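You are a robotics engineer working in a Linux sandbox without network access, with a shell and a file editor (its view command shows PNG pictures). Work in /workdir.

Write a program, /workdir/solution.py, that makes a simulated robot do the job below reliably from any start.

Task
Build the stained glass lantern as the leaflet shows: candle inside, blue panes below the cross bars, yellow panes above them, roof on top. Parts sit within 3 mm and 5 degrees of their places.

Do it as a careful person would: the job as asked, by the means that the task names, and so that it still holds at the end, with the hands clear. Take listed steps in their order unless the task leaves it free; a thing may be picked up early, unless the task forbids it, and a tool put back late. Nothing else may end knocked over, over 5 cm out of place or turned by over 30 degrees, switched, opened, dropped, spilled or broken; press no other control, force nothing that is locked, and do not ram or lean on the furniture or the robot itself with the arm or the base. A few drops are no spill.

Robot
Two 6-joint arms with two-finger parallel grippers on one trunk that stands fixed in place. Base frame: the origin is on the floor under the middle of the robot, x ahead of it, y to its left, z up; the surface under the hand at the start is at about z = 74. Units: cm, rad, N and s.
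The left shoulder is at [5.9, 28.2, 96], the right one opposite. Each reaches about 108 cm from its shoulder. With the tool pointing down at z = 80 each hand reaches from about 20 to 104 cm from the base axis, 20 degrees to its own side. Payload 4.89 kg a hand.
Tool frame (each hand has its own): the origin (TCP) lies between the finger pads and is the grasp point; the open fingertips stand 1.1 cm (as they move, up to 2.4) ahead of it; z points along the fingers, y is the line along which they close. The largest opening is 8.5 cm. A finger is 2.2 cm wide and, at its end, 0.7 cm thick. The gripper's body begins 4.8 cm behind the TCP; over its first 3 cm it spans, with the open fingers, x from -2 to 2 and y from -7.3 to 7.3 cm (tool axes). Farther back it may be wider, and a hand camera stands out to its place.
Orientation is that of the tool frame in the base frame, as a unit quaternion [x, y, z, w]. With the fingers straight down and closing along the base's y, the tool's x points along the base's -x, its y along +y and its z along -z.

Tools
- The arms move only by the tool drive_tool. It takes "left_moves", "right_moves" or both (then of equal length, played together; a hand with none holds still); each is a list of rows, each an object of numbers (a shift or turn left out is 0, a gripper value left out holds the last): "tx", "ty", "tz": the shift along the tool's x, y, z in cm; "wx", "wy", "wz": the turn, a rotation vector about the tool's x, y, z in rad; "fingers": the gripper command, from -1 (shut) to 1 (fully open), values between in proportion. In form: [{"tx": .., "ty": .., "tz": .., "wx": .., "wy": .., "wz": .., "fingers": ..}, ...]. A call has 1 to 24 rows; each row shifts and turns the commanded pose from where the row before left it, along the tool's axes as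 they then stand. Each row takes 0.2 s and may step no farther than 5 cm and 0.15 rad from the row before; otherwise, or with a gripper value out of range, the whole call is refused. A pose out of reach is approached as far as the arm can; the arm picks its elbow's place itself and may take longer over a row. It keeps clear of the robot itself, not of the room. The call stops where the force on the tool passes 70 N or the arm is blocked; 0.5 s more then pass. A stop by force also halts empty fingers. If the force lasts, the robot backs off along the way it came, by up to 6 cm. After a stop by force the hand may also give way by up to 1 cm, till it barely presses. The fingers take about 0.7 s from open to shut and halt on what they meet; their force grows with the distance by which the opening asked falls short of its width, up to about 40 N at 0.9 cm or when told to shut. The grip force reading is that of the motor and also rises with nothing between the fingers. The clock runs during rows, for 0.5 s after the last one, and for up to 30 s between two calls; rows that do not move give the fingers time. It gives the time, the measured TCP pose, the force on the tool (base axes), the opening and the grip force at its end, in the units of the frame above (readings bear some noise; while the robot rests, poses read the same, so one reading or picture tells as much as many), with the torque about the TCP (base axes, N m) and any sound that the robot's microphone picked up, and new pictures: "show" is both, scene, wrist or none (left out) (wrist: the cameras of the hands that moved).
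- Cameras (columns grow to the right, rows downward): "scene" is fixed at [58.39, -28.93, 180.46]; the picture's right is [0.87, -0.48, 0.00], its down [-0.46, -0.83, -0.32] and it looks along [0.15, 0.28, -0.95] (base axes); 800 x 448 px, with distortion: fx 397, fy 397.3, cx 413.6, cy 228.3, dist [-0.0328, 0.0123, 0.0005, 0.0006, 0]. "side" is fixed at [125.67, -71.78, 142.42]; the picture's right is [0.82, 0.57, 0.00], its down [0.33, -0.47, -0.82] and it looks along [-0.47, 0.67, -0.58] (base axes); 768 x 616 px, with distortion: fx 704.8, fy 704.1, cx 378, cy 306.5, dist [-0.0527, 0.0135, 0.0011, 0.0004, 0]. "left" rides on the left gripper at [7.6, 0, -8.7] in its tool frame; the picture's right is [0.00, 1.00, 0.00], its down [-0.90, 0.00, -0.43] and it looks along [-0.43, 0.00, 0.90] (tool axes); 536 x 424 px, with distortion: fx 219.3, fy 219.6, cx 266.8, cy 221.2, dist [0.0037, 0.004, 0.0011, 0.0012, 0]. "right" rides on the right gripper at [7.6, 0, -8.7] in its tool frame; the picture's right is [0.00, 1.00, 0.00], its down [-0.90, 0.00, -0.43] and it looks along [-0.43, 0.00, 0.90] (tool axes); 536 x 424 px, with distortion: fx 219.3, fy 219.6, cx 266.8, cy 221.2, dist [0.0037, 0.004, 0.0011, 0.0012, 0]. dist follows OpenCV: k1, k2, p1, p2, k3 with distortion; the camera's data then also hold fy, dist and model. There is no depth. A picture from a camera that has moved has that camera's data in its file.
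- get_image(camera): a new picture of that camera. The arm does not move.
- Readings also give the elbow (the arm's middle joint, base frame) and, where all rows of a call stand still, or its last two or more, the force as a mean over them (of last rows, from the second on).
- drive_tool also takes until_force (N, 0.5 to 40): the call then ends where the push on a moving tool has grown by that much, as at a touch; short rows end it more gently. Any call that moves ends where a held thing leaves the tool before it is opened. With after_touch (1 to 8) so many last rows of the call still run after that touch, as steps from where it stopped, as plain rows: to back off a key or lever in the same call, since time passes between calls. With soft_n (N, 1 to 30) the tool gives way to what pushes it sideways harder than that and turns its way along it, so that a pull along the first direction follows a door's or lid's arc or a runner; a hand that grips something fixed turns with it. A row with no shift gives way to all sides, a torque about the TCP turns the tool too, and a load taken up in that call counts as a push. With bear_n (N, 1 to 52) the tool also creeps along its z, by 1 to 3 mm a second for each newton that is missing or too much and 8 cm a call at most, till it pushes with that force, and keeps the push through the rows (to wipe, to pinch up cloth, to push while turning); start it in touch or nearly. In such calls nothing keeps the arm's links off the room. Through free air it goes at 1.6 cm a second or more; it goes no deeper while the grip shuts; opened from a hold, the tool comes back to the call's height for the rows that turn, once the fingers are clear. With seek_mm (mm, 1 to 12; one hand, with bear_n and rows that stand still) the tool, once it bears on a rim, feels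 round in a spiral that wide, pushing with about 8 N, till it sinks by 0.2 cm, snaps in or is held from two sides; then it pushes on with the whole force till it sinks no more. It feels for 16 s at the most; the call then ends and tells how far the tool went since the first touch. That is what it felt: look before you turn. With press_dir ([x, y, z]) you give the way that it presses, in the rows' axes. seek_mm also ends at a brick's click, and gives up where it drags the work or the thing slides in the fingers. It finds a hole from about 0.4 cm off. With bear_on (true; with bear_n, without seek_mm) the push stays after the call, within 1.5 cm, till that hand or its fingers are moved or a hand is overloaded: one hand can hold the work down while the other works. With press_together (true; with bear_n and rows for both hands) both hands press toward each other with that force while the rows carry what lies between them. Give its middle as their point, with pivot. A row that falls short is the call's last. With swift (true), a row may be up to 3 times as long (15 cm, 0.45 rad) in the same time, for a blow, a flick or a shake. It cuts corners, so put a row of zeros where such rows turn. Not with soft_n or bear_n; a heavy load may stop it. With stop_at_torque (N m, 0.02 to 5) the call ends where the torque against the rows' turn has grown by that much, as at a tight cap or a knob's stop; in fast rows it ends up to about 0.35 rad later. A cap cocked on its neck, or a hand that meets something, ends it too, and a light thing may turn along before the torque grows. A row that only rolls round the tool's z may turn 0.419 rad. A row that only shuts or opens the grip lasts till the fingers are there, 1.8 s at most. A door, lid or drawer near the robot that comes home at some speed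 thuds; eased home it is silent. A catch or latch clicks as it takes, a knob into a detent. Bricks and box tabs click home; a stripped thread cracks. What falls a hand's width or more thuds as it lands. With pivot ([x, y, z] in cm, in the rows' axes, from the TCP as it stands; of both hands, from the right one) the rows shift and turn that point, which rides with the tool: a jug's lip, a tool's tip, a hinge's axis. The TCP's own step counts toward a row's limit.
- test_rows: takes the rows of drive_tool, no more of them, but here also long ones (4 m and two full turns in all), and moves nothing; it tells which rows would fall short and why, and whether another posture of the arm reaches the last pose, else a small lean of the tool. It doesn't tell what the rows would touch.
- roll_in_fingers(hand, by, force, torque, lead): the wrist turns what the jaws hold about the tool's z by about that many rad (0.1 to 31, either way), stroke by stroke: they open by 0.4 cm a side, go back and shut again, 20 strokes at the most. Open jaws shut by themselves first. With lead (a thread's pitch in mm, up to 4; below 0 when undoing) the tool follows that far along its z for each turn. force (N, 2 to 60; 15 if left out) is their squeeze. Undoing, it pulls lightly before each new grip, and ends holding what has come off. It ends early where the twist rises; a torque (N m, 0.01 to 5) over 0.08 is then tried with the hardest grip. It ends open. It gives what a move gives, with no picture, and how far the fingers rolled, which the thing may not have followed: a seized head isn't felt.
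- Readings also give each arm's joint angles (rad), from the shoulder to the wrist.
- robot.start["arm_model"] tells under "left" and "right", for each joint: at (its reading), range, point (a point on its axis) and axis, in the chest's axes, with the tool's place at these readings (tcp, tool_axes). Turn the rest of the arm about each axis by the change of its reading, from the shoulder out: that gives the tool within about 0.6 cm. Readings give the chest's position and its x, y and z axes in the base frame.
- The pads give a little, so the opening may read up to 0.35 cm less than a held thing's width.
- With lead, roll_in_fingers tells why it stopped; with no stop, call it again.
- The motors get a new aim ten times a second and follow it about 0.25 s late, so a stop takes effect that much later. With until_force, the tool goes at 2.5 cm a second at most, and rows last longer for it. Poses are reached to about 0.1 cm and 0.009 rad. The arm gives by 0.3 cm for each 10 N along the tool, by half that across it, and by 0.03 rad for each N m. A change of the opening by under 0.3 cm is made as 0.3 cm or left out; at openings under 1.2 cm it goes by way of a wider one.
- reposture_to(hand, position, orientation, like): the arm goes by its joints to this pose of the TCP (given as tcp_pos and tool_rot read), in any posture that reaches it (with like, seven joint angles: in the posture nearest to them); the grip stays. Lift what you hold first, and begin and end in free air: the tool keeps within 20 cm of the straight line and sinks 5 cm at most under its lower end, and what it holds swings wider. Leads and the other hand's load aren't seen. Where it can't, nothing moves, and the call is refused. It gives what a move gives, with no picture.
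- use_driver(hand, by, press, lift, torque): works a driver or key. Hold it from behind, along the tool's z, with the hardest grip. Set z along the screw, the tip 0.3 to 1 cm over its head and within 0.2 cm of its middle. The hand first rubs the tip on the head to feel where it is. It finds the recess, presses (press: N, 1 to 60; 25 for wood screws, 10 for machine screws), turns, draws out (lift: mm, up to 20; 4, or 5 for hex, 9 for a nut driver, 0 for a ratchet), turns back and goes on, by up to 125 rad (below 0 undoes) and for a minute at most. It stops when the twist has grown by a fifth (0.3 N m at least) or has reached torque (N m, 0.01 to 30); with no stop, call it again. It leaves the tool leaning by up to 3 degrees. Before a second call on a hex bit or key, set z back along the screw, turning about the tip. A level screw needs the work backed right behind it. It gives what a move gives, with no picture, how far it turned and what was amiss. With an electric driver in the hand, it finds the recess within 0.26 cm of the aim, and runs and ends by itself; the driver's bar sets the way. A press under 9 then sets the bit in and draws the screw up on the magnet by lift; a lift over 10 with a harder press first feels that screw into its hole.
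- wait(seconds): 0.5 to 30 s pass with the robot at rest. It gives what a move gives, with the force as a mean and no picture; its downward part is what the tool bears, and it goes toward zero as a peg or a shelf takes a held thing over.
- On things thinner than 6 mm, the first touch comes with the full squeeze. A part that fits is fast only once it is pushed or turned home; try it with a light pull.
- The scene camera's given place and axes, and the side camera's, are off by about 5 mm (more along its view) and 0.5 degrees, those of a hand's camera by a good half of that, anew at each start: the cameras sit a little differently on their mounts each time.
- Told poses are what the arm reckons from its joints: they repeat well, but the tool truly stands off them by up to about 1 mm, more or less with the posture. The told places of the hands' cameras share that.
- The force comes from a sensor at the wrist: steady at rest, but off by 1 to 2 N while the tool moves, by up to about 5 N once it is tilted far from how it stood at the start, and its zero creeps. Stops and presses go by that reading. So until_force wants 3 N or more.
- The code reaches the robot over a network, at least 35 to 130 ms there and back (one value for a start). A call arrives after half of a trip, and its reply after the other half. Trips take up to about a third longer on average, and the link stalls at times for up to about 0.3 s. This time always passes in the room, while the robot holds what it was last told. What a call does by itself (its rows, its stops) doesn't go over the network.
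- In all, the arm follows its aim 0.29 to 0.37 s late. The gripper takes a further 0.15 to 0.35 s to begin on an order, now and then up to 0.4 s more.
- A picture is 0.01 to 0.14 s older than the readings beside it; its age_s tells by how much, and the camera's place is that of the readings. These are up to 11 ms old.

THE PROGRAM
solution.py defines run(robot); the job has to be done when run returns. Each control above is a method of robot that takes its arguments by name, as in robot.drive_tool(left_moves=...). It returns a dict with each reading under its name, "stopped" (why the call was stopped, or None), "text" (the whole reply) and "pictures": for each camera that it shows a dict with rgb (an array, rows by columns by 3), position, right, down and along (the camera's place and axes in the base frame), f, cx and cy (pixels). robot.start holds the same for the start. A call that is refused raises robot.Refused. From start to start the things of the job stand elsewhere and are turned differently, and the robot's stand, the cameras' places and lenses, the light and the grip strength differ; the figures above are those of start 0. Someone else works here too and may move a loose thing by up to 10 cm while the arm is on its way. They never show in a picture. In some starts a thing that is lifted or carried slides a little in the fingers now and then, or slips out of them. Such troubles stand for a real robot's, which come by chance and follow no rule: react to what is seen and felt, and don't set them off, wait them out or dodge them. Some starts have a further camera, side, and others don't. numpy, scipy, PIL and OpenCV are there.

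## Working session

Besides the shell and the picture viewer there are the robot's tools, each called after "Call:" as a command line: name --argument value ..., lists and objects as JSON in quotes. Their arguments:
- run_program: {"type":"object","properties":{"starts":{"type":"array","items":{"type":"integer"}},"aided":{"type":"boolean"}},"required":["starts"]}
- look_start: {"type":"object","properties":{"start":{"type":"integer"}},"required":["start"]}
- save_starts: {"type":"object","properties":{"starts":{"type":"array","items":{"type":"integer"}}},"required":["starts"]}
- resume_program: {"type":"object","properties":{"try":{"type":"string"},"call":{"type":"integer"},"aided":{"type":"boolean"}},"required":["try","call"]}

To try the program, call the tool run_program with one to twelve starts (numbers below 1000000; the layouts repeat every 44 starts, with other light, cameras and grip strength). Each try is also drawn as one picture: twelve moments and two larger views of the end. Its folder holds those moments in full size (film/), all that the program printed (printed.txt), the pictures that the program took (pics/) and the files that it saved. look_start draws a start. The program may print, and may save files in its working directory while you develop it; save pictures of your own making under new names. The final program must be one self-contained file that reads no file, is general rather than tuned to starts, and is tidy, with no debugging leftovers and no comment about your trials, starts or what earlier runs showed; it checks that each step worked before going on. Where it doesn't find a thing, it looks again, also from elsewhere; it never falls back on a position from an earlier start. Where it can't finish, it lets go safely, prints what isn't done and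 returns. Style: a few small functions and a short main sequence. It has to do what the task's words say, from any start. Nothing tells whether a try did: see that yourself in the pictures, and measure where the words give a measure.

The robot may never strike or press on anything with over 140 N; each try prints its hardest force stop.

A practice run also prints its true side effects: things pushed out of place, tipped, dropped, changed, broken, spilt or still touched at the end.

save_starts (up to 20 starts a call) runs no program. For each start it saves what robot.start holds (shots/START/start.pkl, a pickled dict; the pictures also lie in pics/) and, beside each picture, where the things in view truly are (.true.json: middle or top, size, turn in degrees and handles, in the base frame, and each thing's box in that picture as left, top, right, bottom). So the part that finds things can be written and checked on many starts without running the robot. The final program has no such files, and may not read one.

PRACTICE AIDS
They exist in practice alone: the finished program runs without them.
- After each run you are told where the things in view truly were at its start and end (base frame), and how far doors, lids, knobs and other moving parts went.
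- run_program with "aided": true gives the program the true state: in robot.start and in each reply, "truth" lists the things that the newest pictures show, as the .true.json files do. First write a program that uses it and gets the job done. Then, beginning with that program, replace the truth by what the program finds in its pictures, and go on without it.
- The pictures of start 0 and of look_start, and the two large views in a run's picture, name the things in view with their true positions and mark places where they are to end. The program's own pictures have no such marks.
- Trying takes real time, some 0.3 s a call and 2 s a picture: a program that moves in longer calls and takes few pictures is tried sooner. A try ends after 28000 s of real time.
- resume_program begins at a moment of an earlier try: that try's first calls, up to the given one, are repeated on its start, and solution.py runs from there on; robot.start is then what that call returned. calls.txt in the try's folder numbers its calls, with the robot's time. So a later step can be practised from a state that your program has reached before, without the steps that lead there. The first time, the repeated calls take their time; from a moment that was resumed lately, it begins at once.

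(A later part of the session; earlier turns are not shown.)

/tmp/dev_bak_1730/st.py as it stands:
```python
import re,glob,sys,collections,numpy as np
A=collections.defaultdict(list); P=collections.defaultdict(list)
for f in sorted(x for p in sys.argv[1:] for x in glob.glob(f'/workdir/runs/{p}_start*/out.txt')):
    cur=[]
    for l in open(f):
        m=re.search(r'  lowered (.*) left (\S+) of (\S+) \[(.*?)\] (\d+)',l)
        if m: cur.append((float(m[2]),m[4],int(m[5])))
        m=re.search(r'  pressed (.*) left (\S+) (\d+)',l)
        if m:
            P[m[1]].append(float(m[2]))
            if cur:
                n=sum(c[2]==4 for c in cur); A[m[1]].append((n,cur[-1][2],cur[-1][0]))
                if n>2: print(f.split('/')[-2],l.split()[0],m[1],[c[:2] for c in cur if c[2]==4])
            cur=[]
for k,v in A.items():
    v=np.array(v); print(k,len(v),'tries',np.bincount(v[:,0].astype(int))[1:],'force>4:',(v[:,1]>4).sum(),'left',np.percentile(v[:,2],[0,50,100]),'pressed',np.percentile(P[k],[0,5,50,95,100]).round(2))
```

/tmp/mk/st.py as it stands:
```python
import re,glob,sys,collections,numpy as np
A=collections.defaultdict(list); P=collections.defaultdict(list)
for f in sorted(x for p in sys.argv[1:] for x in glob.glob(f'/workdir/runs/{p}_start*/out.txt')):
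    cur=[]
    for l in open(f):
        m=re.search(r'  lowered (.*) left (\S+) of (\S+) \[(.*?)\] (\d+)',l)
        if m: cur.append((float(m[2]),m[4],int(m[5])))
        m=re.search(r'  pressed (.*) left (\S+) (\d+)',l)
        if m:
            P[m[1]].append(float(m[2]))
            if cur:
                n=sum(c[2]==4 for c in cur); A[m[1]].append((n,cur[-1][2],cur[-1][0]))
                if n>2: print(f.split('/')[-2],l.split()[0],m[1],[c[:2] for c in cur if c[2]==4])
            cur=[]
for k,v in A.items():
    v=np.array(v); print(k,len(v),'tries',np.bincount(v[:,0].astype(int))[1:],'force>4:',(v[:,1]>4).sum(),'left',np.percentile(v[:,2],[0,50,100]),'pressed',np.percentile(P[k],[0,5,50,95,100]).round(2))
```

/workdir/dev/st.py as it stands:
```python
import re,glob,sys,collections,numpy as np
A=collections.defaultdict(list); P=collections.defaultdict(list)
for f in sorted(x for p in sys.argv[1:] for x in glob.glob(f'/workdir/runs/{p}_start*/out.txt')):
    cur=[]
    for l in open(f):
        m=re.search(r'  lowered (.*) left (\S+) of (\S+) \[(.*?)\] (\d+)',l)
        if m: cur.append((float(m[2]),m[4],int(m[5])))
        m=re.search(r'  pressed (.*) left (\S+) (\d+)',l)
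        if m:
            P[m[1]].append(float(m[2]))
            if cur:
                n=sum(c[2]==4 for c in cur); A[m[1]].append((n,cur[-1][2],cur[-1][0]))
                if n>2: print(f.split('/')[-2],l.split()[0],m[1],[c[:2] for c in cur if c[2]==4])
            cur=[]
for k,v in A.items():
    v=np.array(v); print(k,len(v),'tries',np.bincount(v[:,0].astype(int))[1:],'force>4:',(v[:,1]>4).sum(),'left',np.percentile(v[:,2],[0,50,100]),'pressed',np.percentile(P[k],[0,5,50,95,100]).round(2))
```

Call:
run_program --starts '[119,89,92,93,95,96,97,100]'

```text
start 119: the program ran to its end; ended at 1508 s after 718 calls; force stops 0; side effects: none; picture: runs/019_start119/film.png
truly, at the start (base frame, cm): lantern foot middle [83.2, -6.2, 75.6], turned -13.0 degrees; candle sleeve middle [75.0, -19.0, 76.0], turned -90.0 degrees; battery candle middle [87.6, -35.3, 77.8], turned 123.0 degrees; corner post middle [83.0, -33.5, 82.1], turned -90.0 degrees; lantern pane middle [91.1, 26.5, 77.3], turned -91.0 degrees; lantern pane middle [80.7, 26.6, 77.3], turned -91.0 degrees; cross bar middle [90.9, 7.9, 75.1], turned -91.0 degrees; corner post middle [83.0, -40.3, 82.1], turned -90.0 degrees; lantern pane middle [91.0, 17.3, 77.3], turned -91.0 degrees; lantern pane middle [80.6, 17.4, 77.3], turned -91.0 degrees; cross bar middle [85.7, 8.0, 75.1], turned -91.0 degrees; corner post middle [76.0, -33.5, 82.1], turned -90.0 degrees; lantern pane middle [85.9, 26.6, 77.3], turned -91.0 degrees; lantern pane middle [75.5, 26.7, 77.3], turned -91.0 degrees; cross bar middle [80.5, 8.0, 75.1], turned -91.0 degrees; corner post middle [76.0, -40.3, 82.1], turned -90.0 degrees
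truly, at the end (base frame, cm): lantern foot middle [78.3, -6.2, 75.6], turned -13.0 degrees; candle sleeve middle [78.3, -6.2, 78.0], turned -103.0 degrees; battery candle middle [78.3, -6.2, 80.2], turned 108.0 degrees; corner post middle [75.5, -1.6, 82.3], turned -103.0 degrees; lantern pane middle [74.7, -5.3, 79.9], turned 77.0 degrees; lantern pane middle [74.6, -5.3, 86.3], turned 78.0 degrees; cross bar middle [74.6, -5.3, 83.1], turned -102.0 degrees; corner post middle [73.8, -9.0, 82.3], turned -103.0 degrees; lantern pane middle [79.2, -2.4, 79.9], turned -13.0 degrees; lantern pane middle [77.4, -9.9, 86.3], turned 167.0 degrees; cross bar middle [79.2, -2.5, 83.1], turned 167.0 degrees; corner post middle [82.9, -3.3, 82.3], turned -103.0 degrees; lantern pane middle [82.0, -7.1, 79.9], turned 77.0 degrees; lantern pane middle [79.1, -2.4, 86.3], turned 167.0 degrees; cross bar middle [82.0, -7.0, 83.1], turned -103.0 degrees; corner post middle [81.2, -10.7, 82.3], turned -103.0 degrees
The lantern is built.

start 89: the program ran to its end; ended at 1294 s after 618 calls; force stops 0; side effects: none; picture: runs/019_start89/film.png
truly, at the start (base frame, cm): lantern foot middle [81.7, -11.7, 75.6], turned -97.0 degrees; candle sleeve middle [70.0, -24.0, 76.0], turned -90.0 degrees; battery candle middle [82.3, -40.8, 77.8], turned -77.0 degrees; corner post middle [78.0, -38.5, 82.1], turned -90.0 degrees; lantern pane middle [84.8, 21.7, 77.3], turned -90.0 degrees; lantern pane middle [74.4, 21.7, 77.3], turned -90.0 degrees; cross bar middle [76.1, -2.2, 74.5], turned -178.0 degrees; corner post middle [78.0, -45.3, 82.1], turned -90.0 degrees; lantern pane middle [84.8, 12.5, 77.3], turned -90.0 degrees; lantern pane middle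 [74.4, 12.5, 77.3], turned -90.0 degrees; cross bar middle [81.9, 4.5, 75.1], turned -54.0 degrees; corner post middle [71.0, -38.5, 82.1], turned -90.0 degrees; lantern pane middle [79.6, 21.7, 77.3], turned -90.0 degrees; lantern pane middle [69.2, 21.7, 77.3], turned -90.0 degrees; cross bar middle [74.4, 3.1, 75.1], turned -90.0 degrees; corner post middle [71.0, -45.3, 82.1], turned -90.0 degrees
truly, at the end (base frame, cm): lantern foot middle [81.7, -11.7, 75.6], turned -97.0 degrees; candle sleeve middle [81.7, -11.7, 78.0], turned -97.0 degrees; battery candle middle [81.8, -11.7, 80.2], turned -83.0 degrees; corner post middle [78.4, -7.4, 82.3], turned -97.0 degrees; lantern pane middle [81.2, -15.5, 79.9], turned -7.0 degrees; lantern pane middle [78.0, -11.3, 86.3], turned -97.0 degrees; cross bar middle [77.9, -11.2, 83.1], turned -97.0 degrees; corner post middle [77.4, -15.0, 82.3], turned -97.0 degrees; lantern pane middle [77.9, -11.2, 79.9], turned -97.0 degrees; lantern pane middle [81.3, -15.4, 86.3], turned 173.0 degrees; cross bar middle [82.2, -7.8, 83.1], turned -7.0 degrees; corner post middle [85.9, -8.4, 82.3], turned -97.0 degrees; lantern pane middle [85.5, -12.1, 79.9], turned 83.0 degrees; lantern pane middle [82.2, -7.8, 86.3], turned 173.0 degrees; cross bar middle [81.2, -15.5, 83.1], turned -7.0 degrees; corner post middle [85.0, -15.9, 82.3], turned -97.0 degrees
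The lantern is built.

start 92: the program ran to its end; ended at 1189 s after 589 calls; force stops 0; side effects: none; picture: runs/019_start92/film.png
truly, at the start (base frame, cm): lantern foot middle [85.1, -22.4, 75.6], turned -91.0 degrees; candle sleeve middle [72.4, -34.3, 76.0], turned -88.0 degrees; battery candle middle [72.6, -41.3, 77.8], turned -88.0 degrees; corner post middle [80.9, -48.5, 82.1], turned -88.0 degrees; lantern pane middle [84.8, 11.7, 77.3], turned -90.0 degrees; lantern pane middle [74.4, 11.7, 77.3], turned -90.0 degrees; cross bar middle [82.4, -13.3, 74.5], turned -164.0 degrees; corner post middle [81.1, -55.3, 82.1], turned -88.0 degrees; lantern pane middle [84.8, 2.5, 77.3], turned -90.0 degrees; lantern pane middle [74.4, 2.5, 77.3], turned -90.0 degrees; cross bar middle [76.8, -2.3, 75.1], turned -88.0 degrees; corner post middle [73.9, -48.8, 82.1], turned -88.0 degrees; lantern pane middle [79.6, 11.7, 77.3], turned -90.0 degrees; lantern pane middle [69.2, 11.7, 77.3], turned -90.0 degrees; cross bar middle [81.7, 1.6, 75.1], turned 93.0 degrees; corner post middle [74.1, -55.6, 82.1], turned -88.0 degrees
truly, at the end (base frame, cm): lantern foot middle [85.1, -22.4, 75.6], turned -91.0 degrees; candle sleeve middle [85.1, -22.4, 78.0], turned -73.0 degrees; battery candle middle [85.2, -22.4, 80.2], turned -45.0 degrees; corner post middle [81.2, -26.1, 82.3], turned -91.0 degrees; lantern pane middle [81.3, -22.4, 79.9], turned -91.0 degrees; lantern pane middle [81.4, -22.4, 86.3], turned 89.0 degrees; cross bar middle [85.1, -26.2, 83.1], turned 179.0 degrees; corner post middle [81.4, -18.5, 82.3], turned -91.0 degrees; lantern pane middle [85.0, -26.2, 79.9], turned -1.0 degrees; lantern pane middle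 [85.1, -26.2, 86.3], turned 179.0 degrees; cross bar middle [85.1, -18.5, 83.1], turned 179.0 degrees; corner post middle [88.8, -26.3, 82.3], turned -91.0 degrees; lantern pane middle [85.2, -18.6, 79.9], turned -1.0 degrees; lantern pane middle [85.2, -18.5, 86.3], turned 179.0 degrees; cross bar middle [81.4, -22.3, 83.1], turned 89.0 degrees; corner post middle [89.0, -18.7, 82.3], turned -91.0 degrees
The lantern is built.

start 93: the program ran to its end; ended at 1279 s after 604 calls; force stops 0; side effects: none; picture: runs/019_start93/film.png
truly, at the start (base frame, cm): lantern foot middle [80.0, -5.5, 75.6], turned -168.0 degrees; candle sleeve middle [71.1, -19.1, 76.0], turned -87.0 degrees; battery candle middle [71.5, -26.1, 77.8], turned -87.0 degrees; corner post middle [79.9, -33.1, 82.1], turned -87.0 degrees; lantern pane middle [84.8, 26.7, 77.3], turned -90.0 degrees; lantern pane middle [74.4, 26.7, 77.3], turned -90.0 degrees; cross bar middle [84.8, 8.1, 75.1], turned -90.0 degrees; corner post middle [80.3, -39.9, 82.1], turned -87.0 degrees; lantern pane middle [84.8, 17.5, 77.3], turned -90.0 degrees; lantern pane middle [74.4, 17.5, 77.3], turned -90.0 degrees; cross bar middle [79.6, 8.1, 75.1], turned -90.0 degrees; corner post middle [72.9, -33.5, 82.1], turned -87.0 degrees; lantern pane middle [79.6, 26.7, 77.3], turned -90.0 degrees; lantern pane middle [69.2, 26.7, 77.3], turned -90.0 degrees; cross bar middle [74.4, 8.1, 75.1], turned -90.0 degrees; corner post middle [73.3, -40.3, 82.1], turned -87.0 degrees
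truly, at the end (base frame, cm): lantern foot middle [78.4, -5.5, 75.6], turned -169.0 degrees; candle sleeve middle [78.4, -5.5, 78.0], turned -83.0 degrees; battery candle middle [78.3, -5.5, 80.2], turned -70.0 degrees; corner post middle [73.9, -2.5, 82.3], turned -79.0 degrees; lantern pane middle [77.6, -1.7, 79.9], turned 11.0 degrees; lantern pane middle [74.7, -6.2, 86.3], turned 101.0 degrees; cross bar middle [74.7, -6.2, 83.1], turned 101.0 degrees; corner post middle [75.4, -9.9, 82.3], turned -79.0 degrees; lantern pane middle [82.1, -4.7, 79.9], turned -79.0 degrees; lantern pane middle [79.2, -9.2, 86.3], turned -169.0 degrees; cross bar middle [77.7, -1.8, 83.1], turned 11.0 degrees; corner post middle [81.4, -1.0, 82.3], turned -79.0 degrees; lantern pane middle [79.1, -9.2, 79.9], turned 11.0 degrees; lantern pane middle [77.6, -1.7, 86.3], turned -169.0 degrees; cross bar middle [79.2, -9.1, 83.1], turned 11.0 degrees; corner post middle [82.9, -8.4, 82.3], turned -79.0 degrees
The lantern is built.

start 95: the program ran to its end; ended at 1412 s after 712 calls; force stops 0; side effects: none; picture: runs/019_start95/film.png
truly, at the start (base frame, cm): lantern foot middle [91.3, -16.5, 75.6], turned 69.0 degrees; candle sleeve middle [75.0, -29.0, 76.0], turned -90.0 degrees; battery candle middle [88.2, -42.1, 77.8], turned -19.0 degrees; corner post middle [83.0, -43.5, 82.1], turned -90.0 degrees; lantern pane middle [90.2, 15.9, 77.3], turned -90.0 degrees; lantern pane middle [79.8, 16.0, 77.3], turned -90.0 degrees; cross bar middle [90.1, -2.7, 75.1], turned -90.0 degrees; corner post middle [83.0, -50.3, 82.1], turned -90.0 degrees; lantern pane middle [90.1, 6.7, 77.3], turned -90.0 degrees; lantern pane middle [79.7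, 6.8, 77.3], turned -90.0 degrees; cross bar middle [84.9, -2.7, 75.1], turned -90.0 degrees; corner post middle [76.0, -43.5, 82.1], turned -90.0 degrees; lantern pane middle [85.0, 15.9, 77.3], turned -90.0 degrees; lantern pane middle [74.6, 16.0, 77.3], turned -90.0 degrees; cross bar middle [79.7, -2.6, 75.1], turned -90.0 degrees; corner post middle [76.0, -50.3, 82.1], turned -90.0 degrees
truly, at the end (base frame, cm): lantern foot middle [83.4, -17.6, 75.6], turned 76.0 degrees; candle sleeve middle [83.5, -17.6, 78.0], turned -95.0 degrees; battery candle middle [83.4, -17.6, 80.2], turned -1.0 degrees; corner post middle [78.8, -20.4, 82.3], turned -104.0 degrees; lantern pane middle [79.7, -16.6, 79.9], turned 76.0 degrees; lantern pane middle [79.7, -16.7, 86.3], turned -104.0 degrees; cross bar middle [79.7, -16.7, 83.1], turned 76.0 degrees; corner post middle [80.7, -13.0, 82.3], turned -104.0 degrees; lantern pane middle [82.5, -21.2, 79.9], turned 166.0 degrees; lantern pane middle [82.5, -21.2, 86.3], turned 165.0 degrees; cross bar middle [84.4, -13.9, 83.1], turned 166.0 degrees; corner post middle [86.2, -22.2, 82.3], turned -104.0 degrees; lantern pane middle [84.4, -13.9, 79.9], turned 165.0 degrees; lantern pane middle [84.4, -13.9, 86.3], turned 166.0 degrees; cross bar middle [82.6, -21.2, 83.1], turned -14.0 degrees; corner post middle [88.0, -14.9, 82.3], turned -104.0 degrees
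Setback: the candle is not where it was.
The lantern is built.

start 96: the program ran to its end; ended at 1824 s after 897 calls; force stops 0; side effects: none; picture: runs/019_start96/film.png
truly, at the start (base frame, cm): lantern foot middle [92.1, -24.7, 75.6], turned 1.0 degrees; candle sleeve middle [79.2, -38.6, 76.0], turned -99.0 degrees; battery candle middle [78.1, -45.5, 77.8], turned -99.0 degrees; corner post middle [84.8, -54.2, 82.1], turned -99.0 degrees; lantern pane middle [89.8, 6.7, 77.3], turned -90.0 degrees; lantern pane middle [79.4, 6.7, 77.3], turned -90.0 degrees; cross bar middle [90.6, -12.8, 75.1], turned -73.0 degrees; corner post middle [83.7, -60.9, 82.1], turned -99.0 degrees; lantern pane middle [89.8, -2.5, 77.3], turned -90.0 degrees; lantern pane middle [79.4, -2.5, 77.3], turned -90.0 degrees; cross bar middle [79.2, -19.9, 74.5], turned -170.0 degrees; corner post middle [77.9, -53.1, 82.1], turned -99.0 degrees; lantern pane middle [84.6, 6.7, 77.3], turned -90.0 degrees; lantern pane middle [74.2, 6.7, 77.3], turned -90.0 degrees; cross bar middle [79.4, -11.9, 75.1], turned -90.0 degrees; corner post middle [76.8, -59.8, 82.1], turned -99.0 degrees
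truly, at the end (base frame, cm): lantern foot middle [86.0, -23.9, 75.6], turned 9.0 degrees; candle sleeve middle [86.1, -23.9, 78.0], turned -98.0 degrees; battery candle middle [86.1, -24.0, 80.2], turned -141.0 degrees; corner post middle [82.9, -28.2, 82.3], turned -81.0 degrees; lantern pane middle [85.5, -20.1, 79.9], turned -171.0 degrees; lantern pane middle [85.4, -20.1, 86.3], turned -171.0 degrees; cross bar middle [85.5, -20.1, 83.1], turned 9.0 degrees; corner post middle [81.7, -20.7, 82.3], turned -81.0 degrees; lantern pane middle [82.3, -24.4, 79.9], turned -81.0 degrees; lantern pane middle [89.8, -23.3, 86.3], turned 99.0 degrees; cross bar middle [82.3, -24.4, 83.1], turned 99.0 degrees; corner post middle [90.4, -27.1, 82.3], turned -81.0 degrees; lantern pane middle [89.8, -23.3, 79.9], turned -81.0 degrees; lantern pane middle [82.4, -24.5, 86.3], turned 99.0 degrees; cross bar middle [89.8, -23.3, 83.1], turned -81.0 degrees; corner post middle [89.2, -19.5, 82.3], turned -81.0 degrees
Setback: the post does not go in.
Setback: the foot is not where it was.
Setback: the post slipped out of the right hand.
Setback: the yellow pane slipped out of the right hand.
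The lantern is built.

start 97: the program ran to its end; ended at 1405 s after 659 calls; force stops 0; side effects: none; picture: runs/019_start97/film.png
truly, at the start (base frame, cm): lantern foot middle [85.2, -16.8, 75.6], turned -105.0 degrees; candle sleeve middle [70.0, -29.0, 76.0], turned -90.0 degrees; battery candle middle [71.5, -38.4, 77.8], turned 115.0 degrees; corner post middle [78.0, -43.5, 82.1], turned -90.0 degrees; lantern pane middle [85.8, 16.4, 77.3], turned -91.0 degrees; lantern pane middle [75.4, 16.5, 77.3], turned -91.0 degrees; cross bar middle [85.6, -2.2, 75.1], turned -91.0 degrees; corner post middle [78.0, -50.3, 82.1], turned -90.0 degrees; lantern pane middle [85.7, 7.2, 77.3], turned -91.0 degrees; lantern pane middle [75.3, 7.3, 77.3], turned -91.0 degrees; cross bar middle [80.4, -2.2, 75.1], turned -91.0 degrees; corner post middle [71.0, -43.5, 82.1], turned -90.0 degrees; lantern pane middle [80.6, 16.4, 77.3], turned -91.0 degrees; lantern pane middle [70.2, 16.6, 77.3], turned -91.0 degrees; cross bar middle [75.6, -10.4, 74.5], turned -98.0 degrees; corner post middle [71.0, -50.3, 82.1], turned -90.0 degrees
truly, at the end (base frame, cm): lantern foot middle [82.4, -16.9, 75.6], turned -106.0 degrees; candle sleeve middle [82.4, -16.9, 78.0], turned -72.0 degrees; battery candle middle [82.5, -16.8, 80.2], turned 171.0 degrees; corner post middle [77.7, -19.5, 82.3], turned -106.0 degrees; lantern pane middle [78.8, -15.8, 79.9], turned -106.0 degrees; lantern pane middle [78.8, -15.8, 86.3], turned -106.0 degrees; cross bar middle [83.4, -13.2, 83.1], turned -16.0 degrees; corner post middle [79.8, -12.2, 82.3], turned -106.0 degrees; lantern pane middle [83.6, -13.1, 79.9], turned 164.0 degrees; lantern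 pane middle [81.4, -20.5, 86.3], turned 164.0 degrees; cross bar middle [81.4, -20.5, 83.1], turned -16.0 degrees; corner post middle [85.0, -21.6, 82.3], turned -106.0 degrees; lantern pane middle [81.4, -20.5, 79.9], turned -16.0 degrees; lantern pane middle [83.5, -13.3, 86.3], turned 164.0 degrees; cross bar middle [78.8, -15.8, 83.1], turned -106.0 degrees; corner post middle [87.1, -14.2, 82.3], turned -106.0 degrees
Setback: the cross bar is not where it was.
The lantern is built.

start 100: the program ran to its end; ended at 1380 s after 675 calls; force stops 0; side effects: none; picture: runs/019_start100/film.png
truly, at the start (base frame, cm): lantern foot middle [82.1, -5.8, 75.6], turned -73.0 degrees; candle sleeve middle [76.5, -20.5, 76.0], turned -148.0 degrees; battery candle middle [90.1, -34.2, 77.8], turned -161.0 degrees; corner post middle [85.1, -33.4, 82.1], turned -92.0 degrees; lantern pane middle [89.8, 27.6, 77.3], turned -89.0 degrees; lantern pane middle [79.4, 27.5, 77.3], turned -89.0 degrees; cross bar middle [90.0, 9.0, 75.1], turned -89.0 degrees; corner post middle [84.8, -40.2, 82.1], turned -92.0 degrees; lantern pane middle [89.9, 18.4, 77.3], turned -89.0 degrees; lantern pane middle [79.5, 18.3, 77.3], turned -89.0 degrees; cross bar middle [82.1, 7.2, 75.1], turned 27.0 degrees; corner post middle [78.1, -33.1, 82.1], turned -92.0 degrees; lantern pane middle [84.6, 27.5, 77.3], turned -89.0 degrees; lantern pane middle [74.2, 27.4, 77.3], turned -89.0 degrees; cross bar middle [82.3, 16.1, 75.1], turned 89.0 degrees; corner post middle [77.8, -39.9, 82.1], turned -92.0 degrees
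truly, at the end (base frame, cm): lantern foot middle [78.4, -5.7, 75.6], turned -74.0 degrees; candle sleeve middle [78.4, -5.7, 78.0], turned -147.0 degrees; battery candle middle [78.4, -5.7, 80.2], turned 157.0 degrees; corner post middle [73.6, -3.1, 82.3], turned -74.0 degrees; lantern pane middle [74.8, -6.8, 79.9], turned -74.0 degrees; lantern pane middle [77.3, -2.0, 86.3], turned -164.0 degrees; cross bar middle [77.3, -2.1, 83.1], turned -163.0 degrees; corner post middle [80.9, -1.0, 82.3], turned -74.0 degrees; lantern pane middle [77.3, -2.0, 79.9], turned -164.0 degrees; lantern pane middle [82.0, -4.6, 86.3], turned -73.0 degrees; cross bar middle [82.1, -4.7, 83.1], turned -74.0 degrees; corner post middle [75.7, -10.4, 82.3], turned -74.0 degrees; lantern pane middle [82.1, -4.7, 79.9], turned -74.0 degrees; lantern pane middle [74.7, -6.7, 86.3], turned -74.0 degrees; cross bar middle [74.7, -6.7, 83.1], turned -74.0 degrees; corner post middle [83.1, -8.4, 82.3], turned -74.0 degrees
The lantern is built.
```

```bash
cd /workdir; cd dev; python st.py 019; cd ..; grep -h "SETBACK" runs/019_*/out.txt | cut -c1-120; n=$(grep -n "does not go in" runs/019_start96/out.txt | head -1 | cut -d: -f1); a=$(head -$n runs/019_start96/out.txt | grep -n "install post" | tail -1 | cut -d: -f1); sed -n "${a},$((n+14))p" runs/019_start96/out.txt | grep -v "settle miss" | cut -c1-170
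```

```text
019_start89 539 yellow pane [(6.24, '0 0'), (6.26, '0.2 0'), (0.03, '-0.2 0')]
019_start95 76 sleeve [(0.58, '0 0'), (0.62, '0.2 0'), (0.22, '-0.2 0')]
019_start96 344 post [(2.73, '0 0'), (2.73, '0.2 0'), (2.76, '-0.2 0'), (2.73, '0 0'), (2.74, '0 0.2'), (2.76, '0 -0.2'), (3.21, '0.45 0'), (3.64, '-0.45 0'), (2.77, '0 0'), (2.78, '0.2 0.2'), (2.79, '-0.2 -0.2'), (2.79, '0.2 -0.2'), (2.79, '-0.2 0.2'), (3.04, '0.45 0'), (3.46, '-0.45 0'), (2.82, '0 0'), (2.84, '0.2 0'), (2.84, '-0.2 0'), (0.08, '0 0')]
019_start96 766 yellow pane [(6.13, '0 0'), (6.07, '0.2 0'), (0.14, '-0.2 0')]
sleeve 8 tries [7 0 1] force>4: 1 left [-0.04  0.    0.18] pressed [-0.01 -0.    0.05  0.08  0.09]
candle 8 tries [8] force>4: 0 left [-0.04  0.02  0.06] pressed [0.03 0.03 0.04 0.07 0.08]
post 32 tries [31  0  0  0  0  0  0  0  0  0  0  0  0  0  0  0  0  0  1] force>4: 0 left [-0.03   0.025  0.09 ] pressed [-0.05 -0.05 -0.01  0.04  0.04]
blue pane 32 tries [32] force>4: 2 left [-0.02   0.035  0.5  ] pressed [-0.04 -0.03 -0.    0.02  0.04]
cross bar 32 tries [32] force>4: 0 left [-0.05  0.02  0.14] pressed [-0.06 -0.04 -0.01  0.03  0.04]
yellow pane 32 tries [30  0  2] force>4: 0 left [-0.04  0.03  0.15] pressed [-0.05 -0.05 -0.02  0.01  0.03]
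roof 8 tries [8] force>4: 0 left [0.   0.07 0.17] pressed [0.01 0.01 0.05 0.07 0.07]
84 162s c40 SETBACK the candle is not where it was
206 387s c52 SETBACK the post does not go in
257 487s c60 SETBACK the foot is not where it was
282 532s c68 SETBACK the post slipped out of the right hand
804 1628s c195 SETBACK the yellow pane slipped out of the right hand
423 911s c117 SETBACK the cross bar is not where it was
108 214s c46 install post [ 77.62 -52.8   82.1 ] to [ 3.8 -3.8  0.8]
108 214s c47    route right 0 2
111 221s c47    grip right 3.2 -> 3.24 F [ 0.4  0.3 -0.3]
112 221s c47     best_fit [0.549 0.51  0.51  0.352 0.416]
112 221s c47   locate post s 0.63 at [ 77.88 -53.05  82.1 ] moved [ 0.309 -0.199  0.   ] 0.017 
114 226s c47    drive r [ 77.91 -53.09  87.87] miss [ 0.027 -0.041 -0.03 ] F [-0.3 -0.4  0.2] w 3.24 
115 228s c47    grip right 0 -> 1.4 F [-0.5 -0.2  0.2]
118 237s c48    drive l [ 84.7  -15.73  83.28] miss [-0.09  -0.045  0.174] F [ 3.3 -1.8 -0.5] w 8.51 
119 237s c48     best_fit [0.492 0.451 0.439 0.447 0.45 ]
119 237s c48   locate foot s 0.48 at [ 85.43 -24.71  75.6 ] moved [ 0.017 -0.006  0.   ] -0.000 
120 237s c48     best_fit [0.547 0.271 0.508 0.279 0.505]
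120 237s c48   side s 0.55 [-0.059 -0.076  0.053]
120 237s c49     best_fit [0.572 0.482 0.369 0.317 0.308 0.271 0.287 0.226 0.268]
120 237s c49   gauge post s 0.57 [ 0.024  0.    -0.008] [-0.004] right 
120 237s c49   measure post  
123 244s c49    drive r [ 89.25 -28.43  90.78] miss [-0.01  0.03  2.51] F [ 0.4 -0.6  1.1] w 1.4 STOP
123 244s c49   lowered post left 2.73 of 2.40 [0 0] 4 [ 0.4 -0.6  1.1]
124 246s c49    drive r [ 89.26 -28.44  90.78] miss [0.   0.02 3.63] F [ 0.3 -0.4  1.3] w 1.4 STOP
124 246s c49   lowered post left 2.73 of 2.40 [0 0] 8 [ 0.3 -0.4  1.3]
128 254s c49    drive r [ 89.1  -28.47  90.78] miss [ 0.04 -0.01  2.51] F [0.  0.2 0.4] w 1.4 STOP
128 254s c49   lowered post left 2.73 of 2.40 [0.2 0] 4 [0.  0.2 0.4]
129 255s c49    drive r [ 89.09 -28.46  90.78] miss [ 0.03 -0.    3.63] F [ 0.6 -0.2  0.7] w 1.4 STOP
129 255s c49   lowered post left 2.73 of 2.40 [0.2 0] 8 [ 0.6 -0.2  0.7]
135 266s c49    drive r [ 89.39 -28.46  90.8 ] miss [-0.07 -0.01  2.54] F [-0.1 -0.3  0.2] w 1.4 STOP
135 266s c49   lowered post left 2.76 of 2.40 [-0.2 0] 4 [-0.1 -0.3  0.2]
136 268s c49    drive r [ 89.4  -28.46  90.8 ] miss [-0.06 -0.01  3.66] F [-0.2  0.   1. ] w 1.4 STOP
136 268s c49   lowered post left 2.76 of 2.40 [-0.2 0] 8 [-0.2  0.   1. ]
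139 272s c49    drive l [ 82.58 -16.42  83.29] miss [-0.112 -0.011  0.184] F [ 2.7 -2.3 -0.6] w 8.51 
140 272s c49     best_fit [0.484 0.444 0.431 0.431 0.295]
140 272s c49   locate foot s 0.47 at [ 85.43 -24.71  75.6 ] moved [ 0.004 -0.004 -0.   ] -0.001 
141 272s c50     best_fit [0.546 0.257 0.461 0.156 0.506]
141 272s c50   side s 0.55 [-0.057 -0.114  0.042]
141 272s c50     best_fit [0.519 0.479 0.471 0.312 0.411 0.303 0.339 0.349 0.285]
141 272s c50   gauge post s 0.52 [ 0.059  0.007 -0.   ] [0.003] right 
141 272s c50   measure post  
143 274s c50     best_fit [0.499 0.459 0.45  0.448 0.301]
143 274s c50   locate foot s 0.49 at [ 85.42 -24.72  75.6 ] moved [-0.006 -0.005 -0.   ] -0.003 
145 280s c50    drive r [ 89.31 -28.48  90.78] miss [0.01 0.01 2.51] F [-0.3  0.2  0.7] w 1.4 STOP
145 280s c50   lowered post left 2.73 of 2.40 [0 0] 4 [-0.3  0.2  0.7]
146 281s c50    drive r [ 89.29 -28.46  90.78] miss [-0.01  0.03  3.63] F [0.1 0.1 0.8] w 1.4 STOP
146 281s c50   lowered post left 2.73 of 2.40 [0 0] 8 [0.1 0.1 0.8]
150 289s c50    drive r [ 89.29 -28.31  90.79] miss [-0.01 -0.02  2.52] F [-0.4 -0.6  1. ] w 1.4 STOP
150 289s c50   lowered post left 2.74 of 2.40 [0 0.2] 4 [-0.4 -0.6  1. ]
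151 291s c50    drive r [ 89.28 -28.32  90.79] miss [-0.02 -0.03  3.64] F [-0.5 -0.4  2.2] w 1.4 STOP
151 291s c50   lowered post left 2.74 of 2.40 [0 0.2] 8 [-0.5 -0.4  2.2]
155 298s c50    drive r [ 89.31 -28.67  90.81] miss [0.01 0.02 2.54] F [0.1 0.5 0.6] w 1.4 STOP
155 298s c50   lowered post left 2.76 of 2.40 [0 -0.2] 4 [0.1 0.5 0.6]
156 300s c50    drive r [ 89.32 -28.67  90.81] miss [0.02 0.02 3.66] F [0.  0.7 0.6] w 1.4 STOP
156 300s c50   lowered post left 2.76 of 2.40 [0 -0.2] 8 [0.  0.7 0.6]
160 307s c50    drive r [ 88.83 -28.47  91.26] miss [-0.02  0.02  2.99] F [ 0.5 -0.3  0.1] w 1.4 STOP
160 307s c50   lowered post left 3.21 of 2.40 [0.45 0] 4 [ 0.5 -0.3  0.1]
161 309s c50    drive r [ 88.87 -28.46  91.19] miss [0.02 0.03 4.04] F [ 0.8 -0.2  0.2] w 1.4 STOP
161 309s c50   lowered post left 3.14 of 2.40 [0.45 0] 8 [ 0.8 -0.2  0.2]
166 317s c50    drive r [ 89.81 -28.46  91.69] miss [0.06 0.02 3.42] F [ 0.2 -0.4 -0.3] w 1.4 STOP
166 317s c50   lowered post left 3.64 of 2.40 [-0.45 0] 4 [ 0.2 -0.4 -0.3]
167 319s c50    drive r [ 89.79 -28.48  91.55] miss [0.04 0.   4.12] F [-1.2  0.2  1.3] w 1.4 STOP
167 319s c50   lowered post left 3.50 of 2.40 [-0.45 0] 8 [-1.2  0.2  1.3]
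170 323s c51    drive l [ 84.69 -15.71  83.31] miss [-0.109 -0.004  0.204] F [ 3.2 -2.9 -0.1] w 8.51 
171 323s c51     best_fit [0.488 0.448 0.446 0.439 0.321]
171 323s c51   locate foot s 0.48 at [ 85.41 -24.72  75.6 ] moved [-0.016  0.003 -0.   ] 0.002 
172 323s c51     best_fit [0.553 0.264 0.513 0.265 0.512]
172 323s c51   side s 0.55 [-0.061 -0.12   0.068]
172 323s c51     best_fit [0.417 0.602 0.393 0.53  0.367 0.445 0.359 0.362 0.343]
172 323s c51   gauge post s 0.60 [-0.014  0.01  -0.005] [0.028] right 
172 323s c51   measure post  
174 329s c51    drive r [ 89.28 -28.53  90.81] miss [ 0.05 -0.03  2.55] F [0.3 0.4 0.2] w 1.4 STOP
174 329s c51   lowered post left 2.77 of 2.40 [0 0] 4 [0.3 0.4 0.2]
175 330s c51    drive r [ 89.27 -28.52  90.81] miss [ 0.04 -0.02  3.67] F [0.2 0.3 0.7] w 1.4 STOP
175 330s c51   lowered post left 2.77 of 2.40 [0 0] 8 [0.2 0.3 0.7]
181 341s c51    drive r [ 89.01 -28.31  90.81] miss [-0.01 -0.01  2.56] F [-0.2 -0.2  0.6] w 1.4 STOP
181 341s c51   lowered post left 2.78 of 2.40 [0.2 0.2] 4 [-0.2 -0.2  0.6]
182 343s c51    drive r [ 89.02 -28.3   90.81] miss [-0.   -0.    3.68] F [-0.2  0.   0.8] w 1.4 STOP
182 343s c51   lowered post left 2.78 of 2.40 [0.2 0.2] 8 [-0.2  0.   0.8]
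186 350s c52    drive r [ 89.45 -28.65  90.83] miss [0.02 0.04 2.57] F [-0.4  1.5  0.9] w 1.4 STOP
186 350s c52   lowered post left 2.79 of 2.40 [-0.2 -0.2] 4 [-0.4  1.5  0.9]
187 352s c52    drive r [ 89.45 -28.67  90.83] miss [0.02 0.02 3.69] F [-0.1  1.4  0.8] w 1.4 STOP
187 352s c52   lowered post left 2.79 of 2.40 [-0.2 -0.2] 8 [-0.1  1.4  0.8]
190 358s c52    drive r [ 89.07 -28.63  90.82] miss [0.04 0.07 2.57] F [0.3 0.9 0.9] w 1.4 STOP
190 358s c52   lowered post left 2.79 of 2.40 [0.2 -0.2] 4 [0.3 0.9 0.9]
191 360s c52    drive r [ 89.1  -28.63  90.82] miss [0.07 0.07 3.69] F [0.1 1.1 1.5] w 1.4 STOP
191 360s c52   lowered post left 2.79 of 2.40 [0.2 -0.2] 8 [0.1 1.1 1.5]
195 368s c52    drive r [ 89.43 -28.34  90.83] miss [ 0.01 -0.05  2.57] F [ 0.  -0.4  1. ] w 1.4 STOP
195 368s c52   lowered post left 2.79 of 2.40 [-0.2 0.2] 4 [ 0.  -0.4  1. ]
196 370s c52    drive r [ 89.44 -28.34  90.83] miss [ 0.02 -0.05  3.69] F [ 0.  -0.4  0.7] w 1.4 STOP
196 370s c52   lowered post left 2.79 of 2.40 [-0.2 0.2] 8 [ 0.  -0.4  0.7]
200 377s c52    drive r [ 88.85 -28.46  91.06] miss [0.07 0.04 2.82] F [0.3 0.1 0.1] w 1.4 STOP
200 377s c52   lowered post left 3.04 of 2.40 [0.45 0] 4 [0.3 0.1 0.1]
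201 378s c52    drive r [ 88.88 -28.48  90.96] miss [0.1  0.02 3.84] F [0.9 0.  0.1] w 1.4 STOP
201 378s c52   lowered post left 2.94 of 2.40 [0.45 0] 8 [0.9 0.  0.1]
204 384s c52    drive r [ 89.63 -28.5   91.51] miss [-0.05 -0.01  3.24] F [-0.4  0.3  0.3] w 1.4 STOP
204 384s c52   lowered post left 3.46 of 2.40 [-0.45 0] 4 [-0.4  0.3  0.3]
205 386s c52    drive r [ 89.63 -28.5   91.51] miss [-0.05 -0.01  4.22] F [-0.3  0.5  0.8] w 1.4 STOP
205 386s c52   lowered post left 3.46 of 2.40 [-0.45 0] 8 [-0.3  0.5  0.8]
206 387s c52 SETBACK the post does not go in
207 391s c52    drive l [ 59.98  15.57 100.48] miss [-0.011  0.04   0.48 ] F [ 0.5  0.2 -0.3] w 8.51 
207 391s c54    route right 0 3
211 402s c54    drive l [69.19  0.96 94.53] miss [0.004 0.002 0.327] F [ 1.9 -1.9  0. ] w 8.51 
213 402s c54     best_fit [0.304 0.297 0.249 0.22  0.288 0.232 0.229 0.202 0.254]
213 402s c54   gauge post s 0.30 [ 0.006 -0.005 -0.017] [-0.002] right 
214 405s c54    grip left 2.7 -> 2.68 F [ 1.9 -2.  -0.5]
215 407s c54    drive l [69.14  0.98 94.52] miss [-0.025  0.031  0.316] F [ 2.7 -2.2 -0.6] w 2.68 
215 407s c54  hand over post to left at [71.44 -5.28 87.41] 
216 409s c54    drive l [69.83 -1.03 92.35] miss [-0.054 -0.011  0.293] F [ 2.3 -1.7  0. ] w 2.68 
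217 412s c54    drive l [71.01 -4.17 88.85] miss [-0.074  0.129  0.371] F [ 1.5 -2.   0.4] w 2.68 
218 414s c54    grip left 0 -> 1.4 F [ 2.8 -1.3  0.2]
219 415s c54    grip right 2.4 -> 2.45 F [-0.1 -0.8  0.1]
221 419s c54    drive l [70.98 -4.04 89.24] miss [-0.056  0.068  0.361] F [ 2.3 -2.5 -0.9] w 1.4 
223 423s c54    grip right 8.5 -> 8.51 F [-0.3 -0.4  0.5]
```

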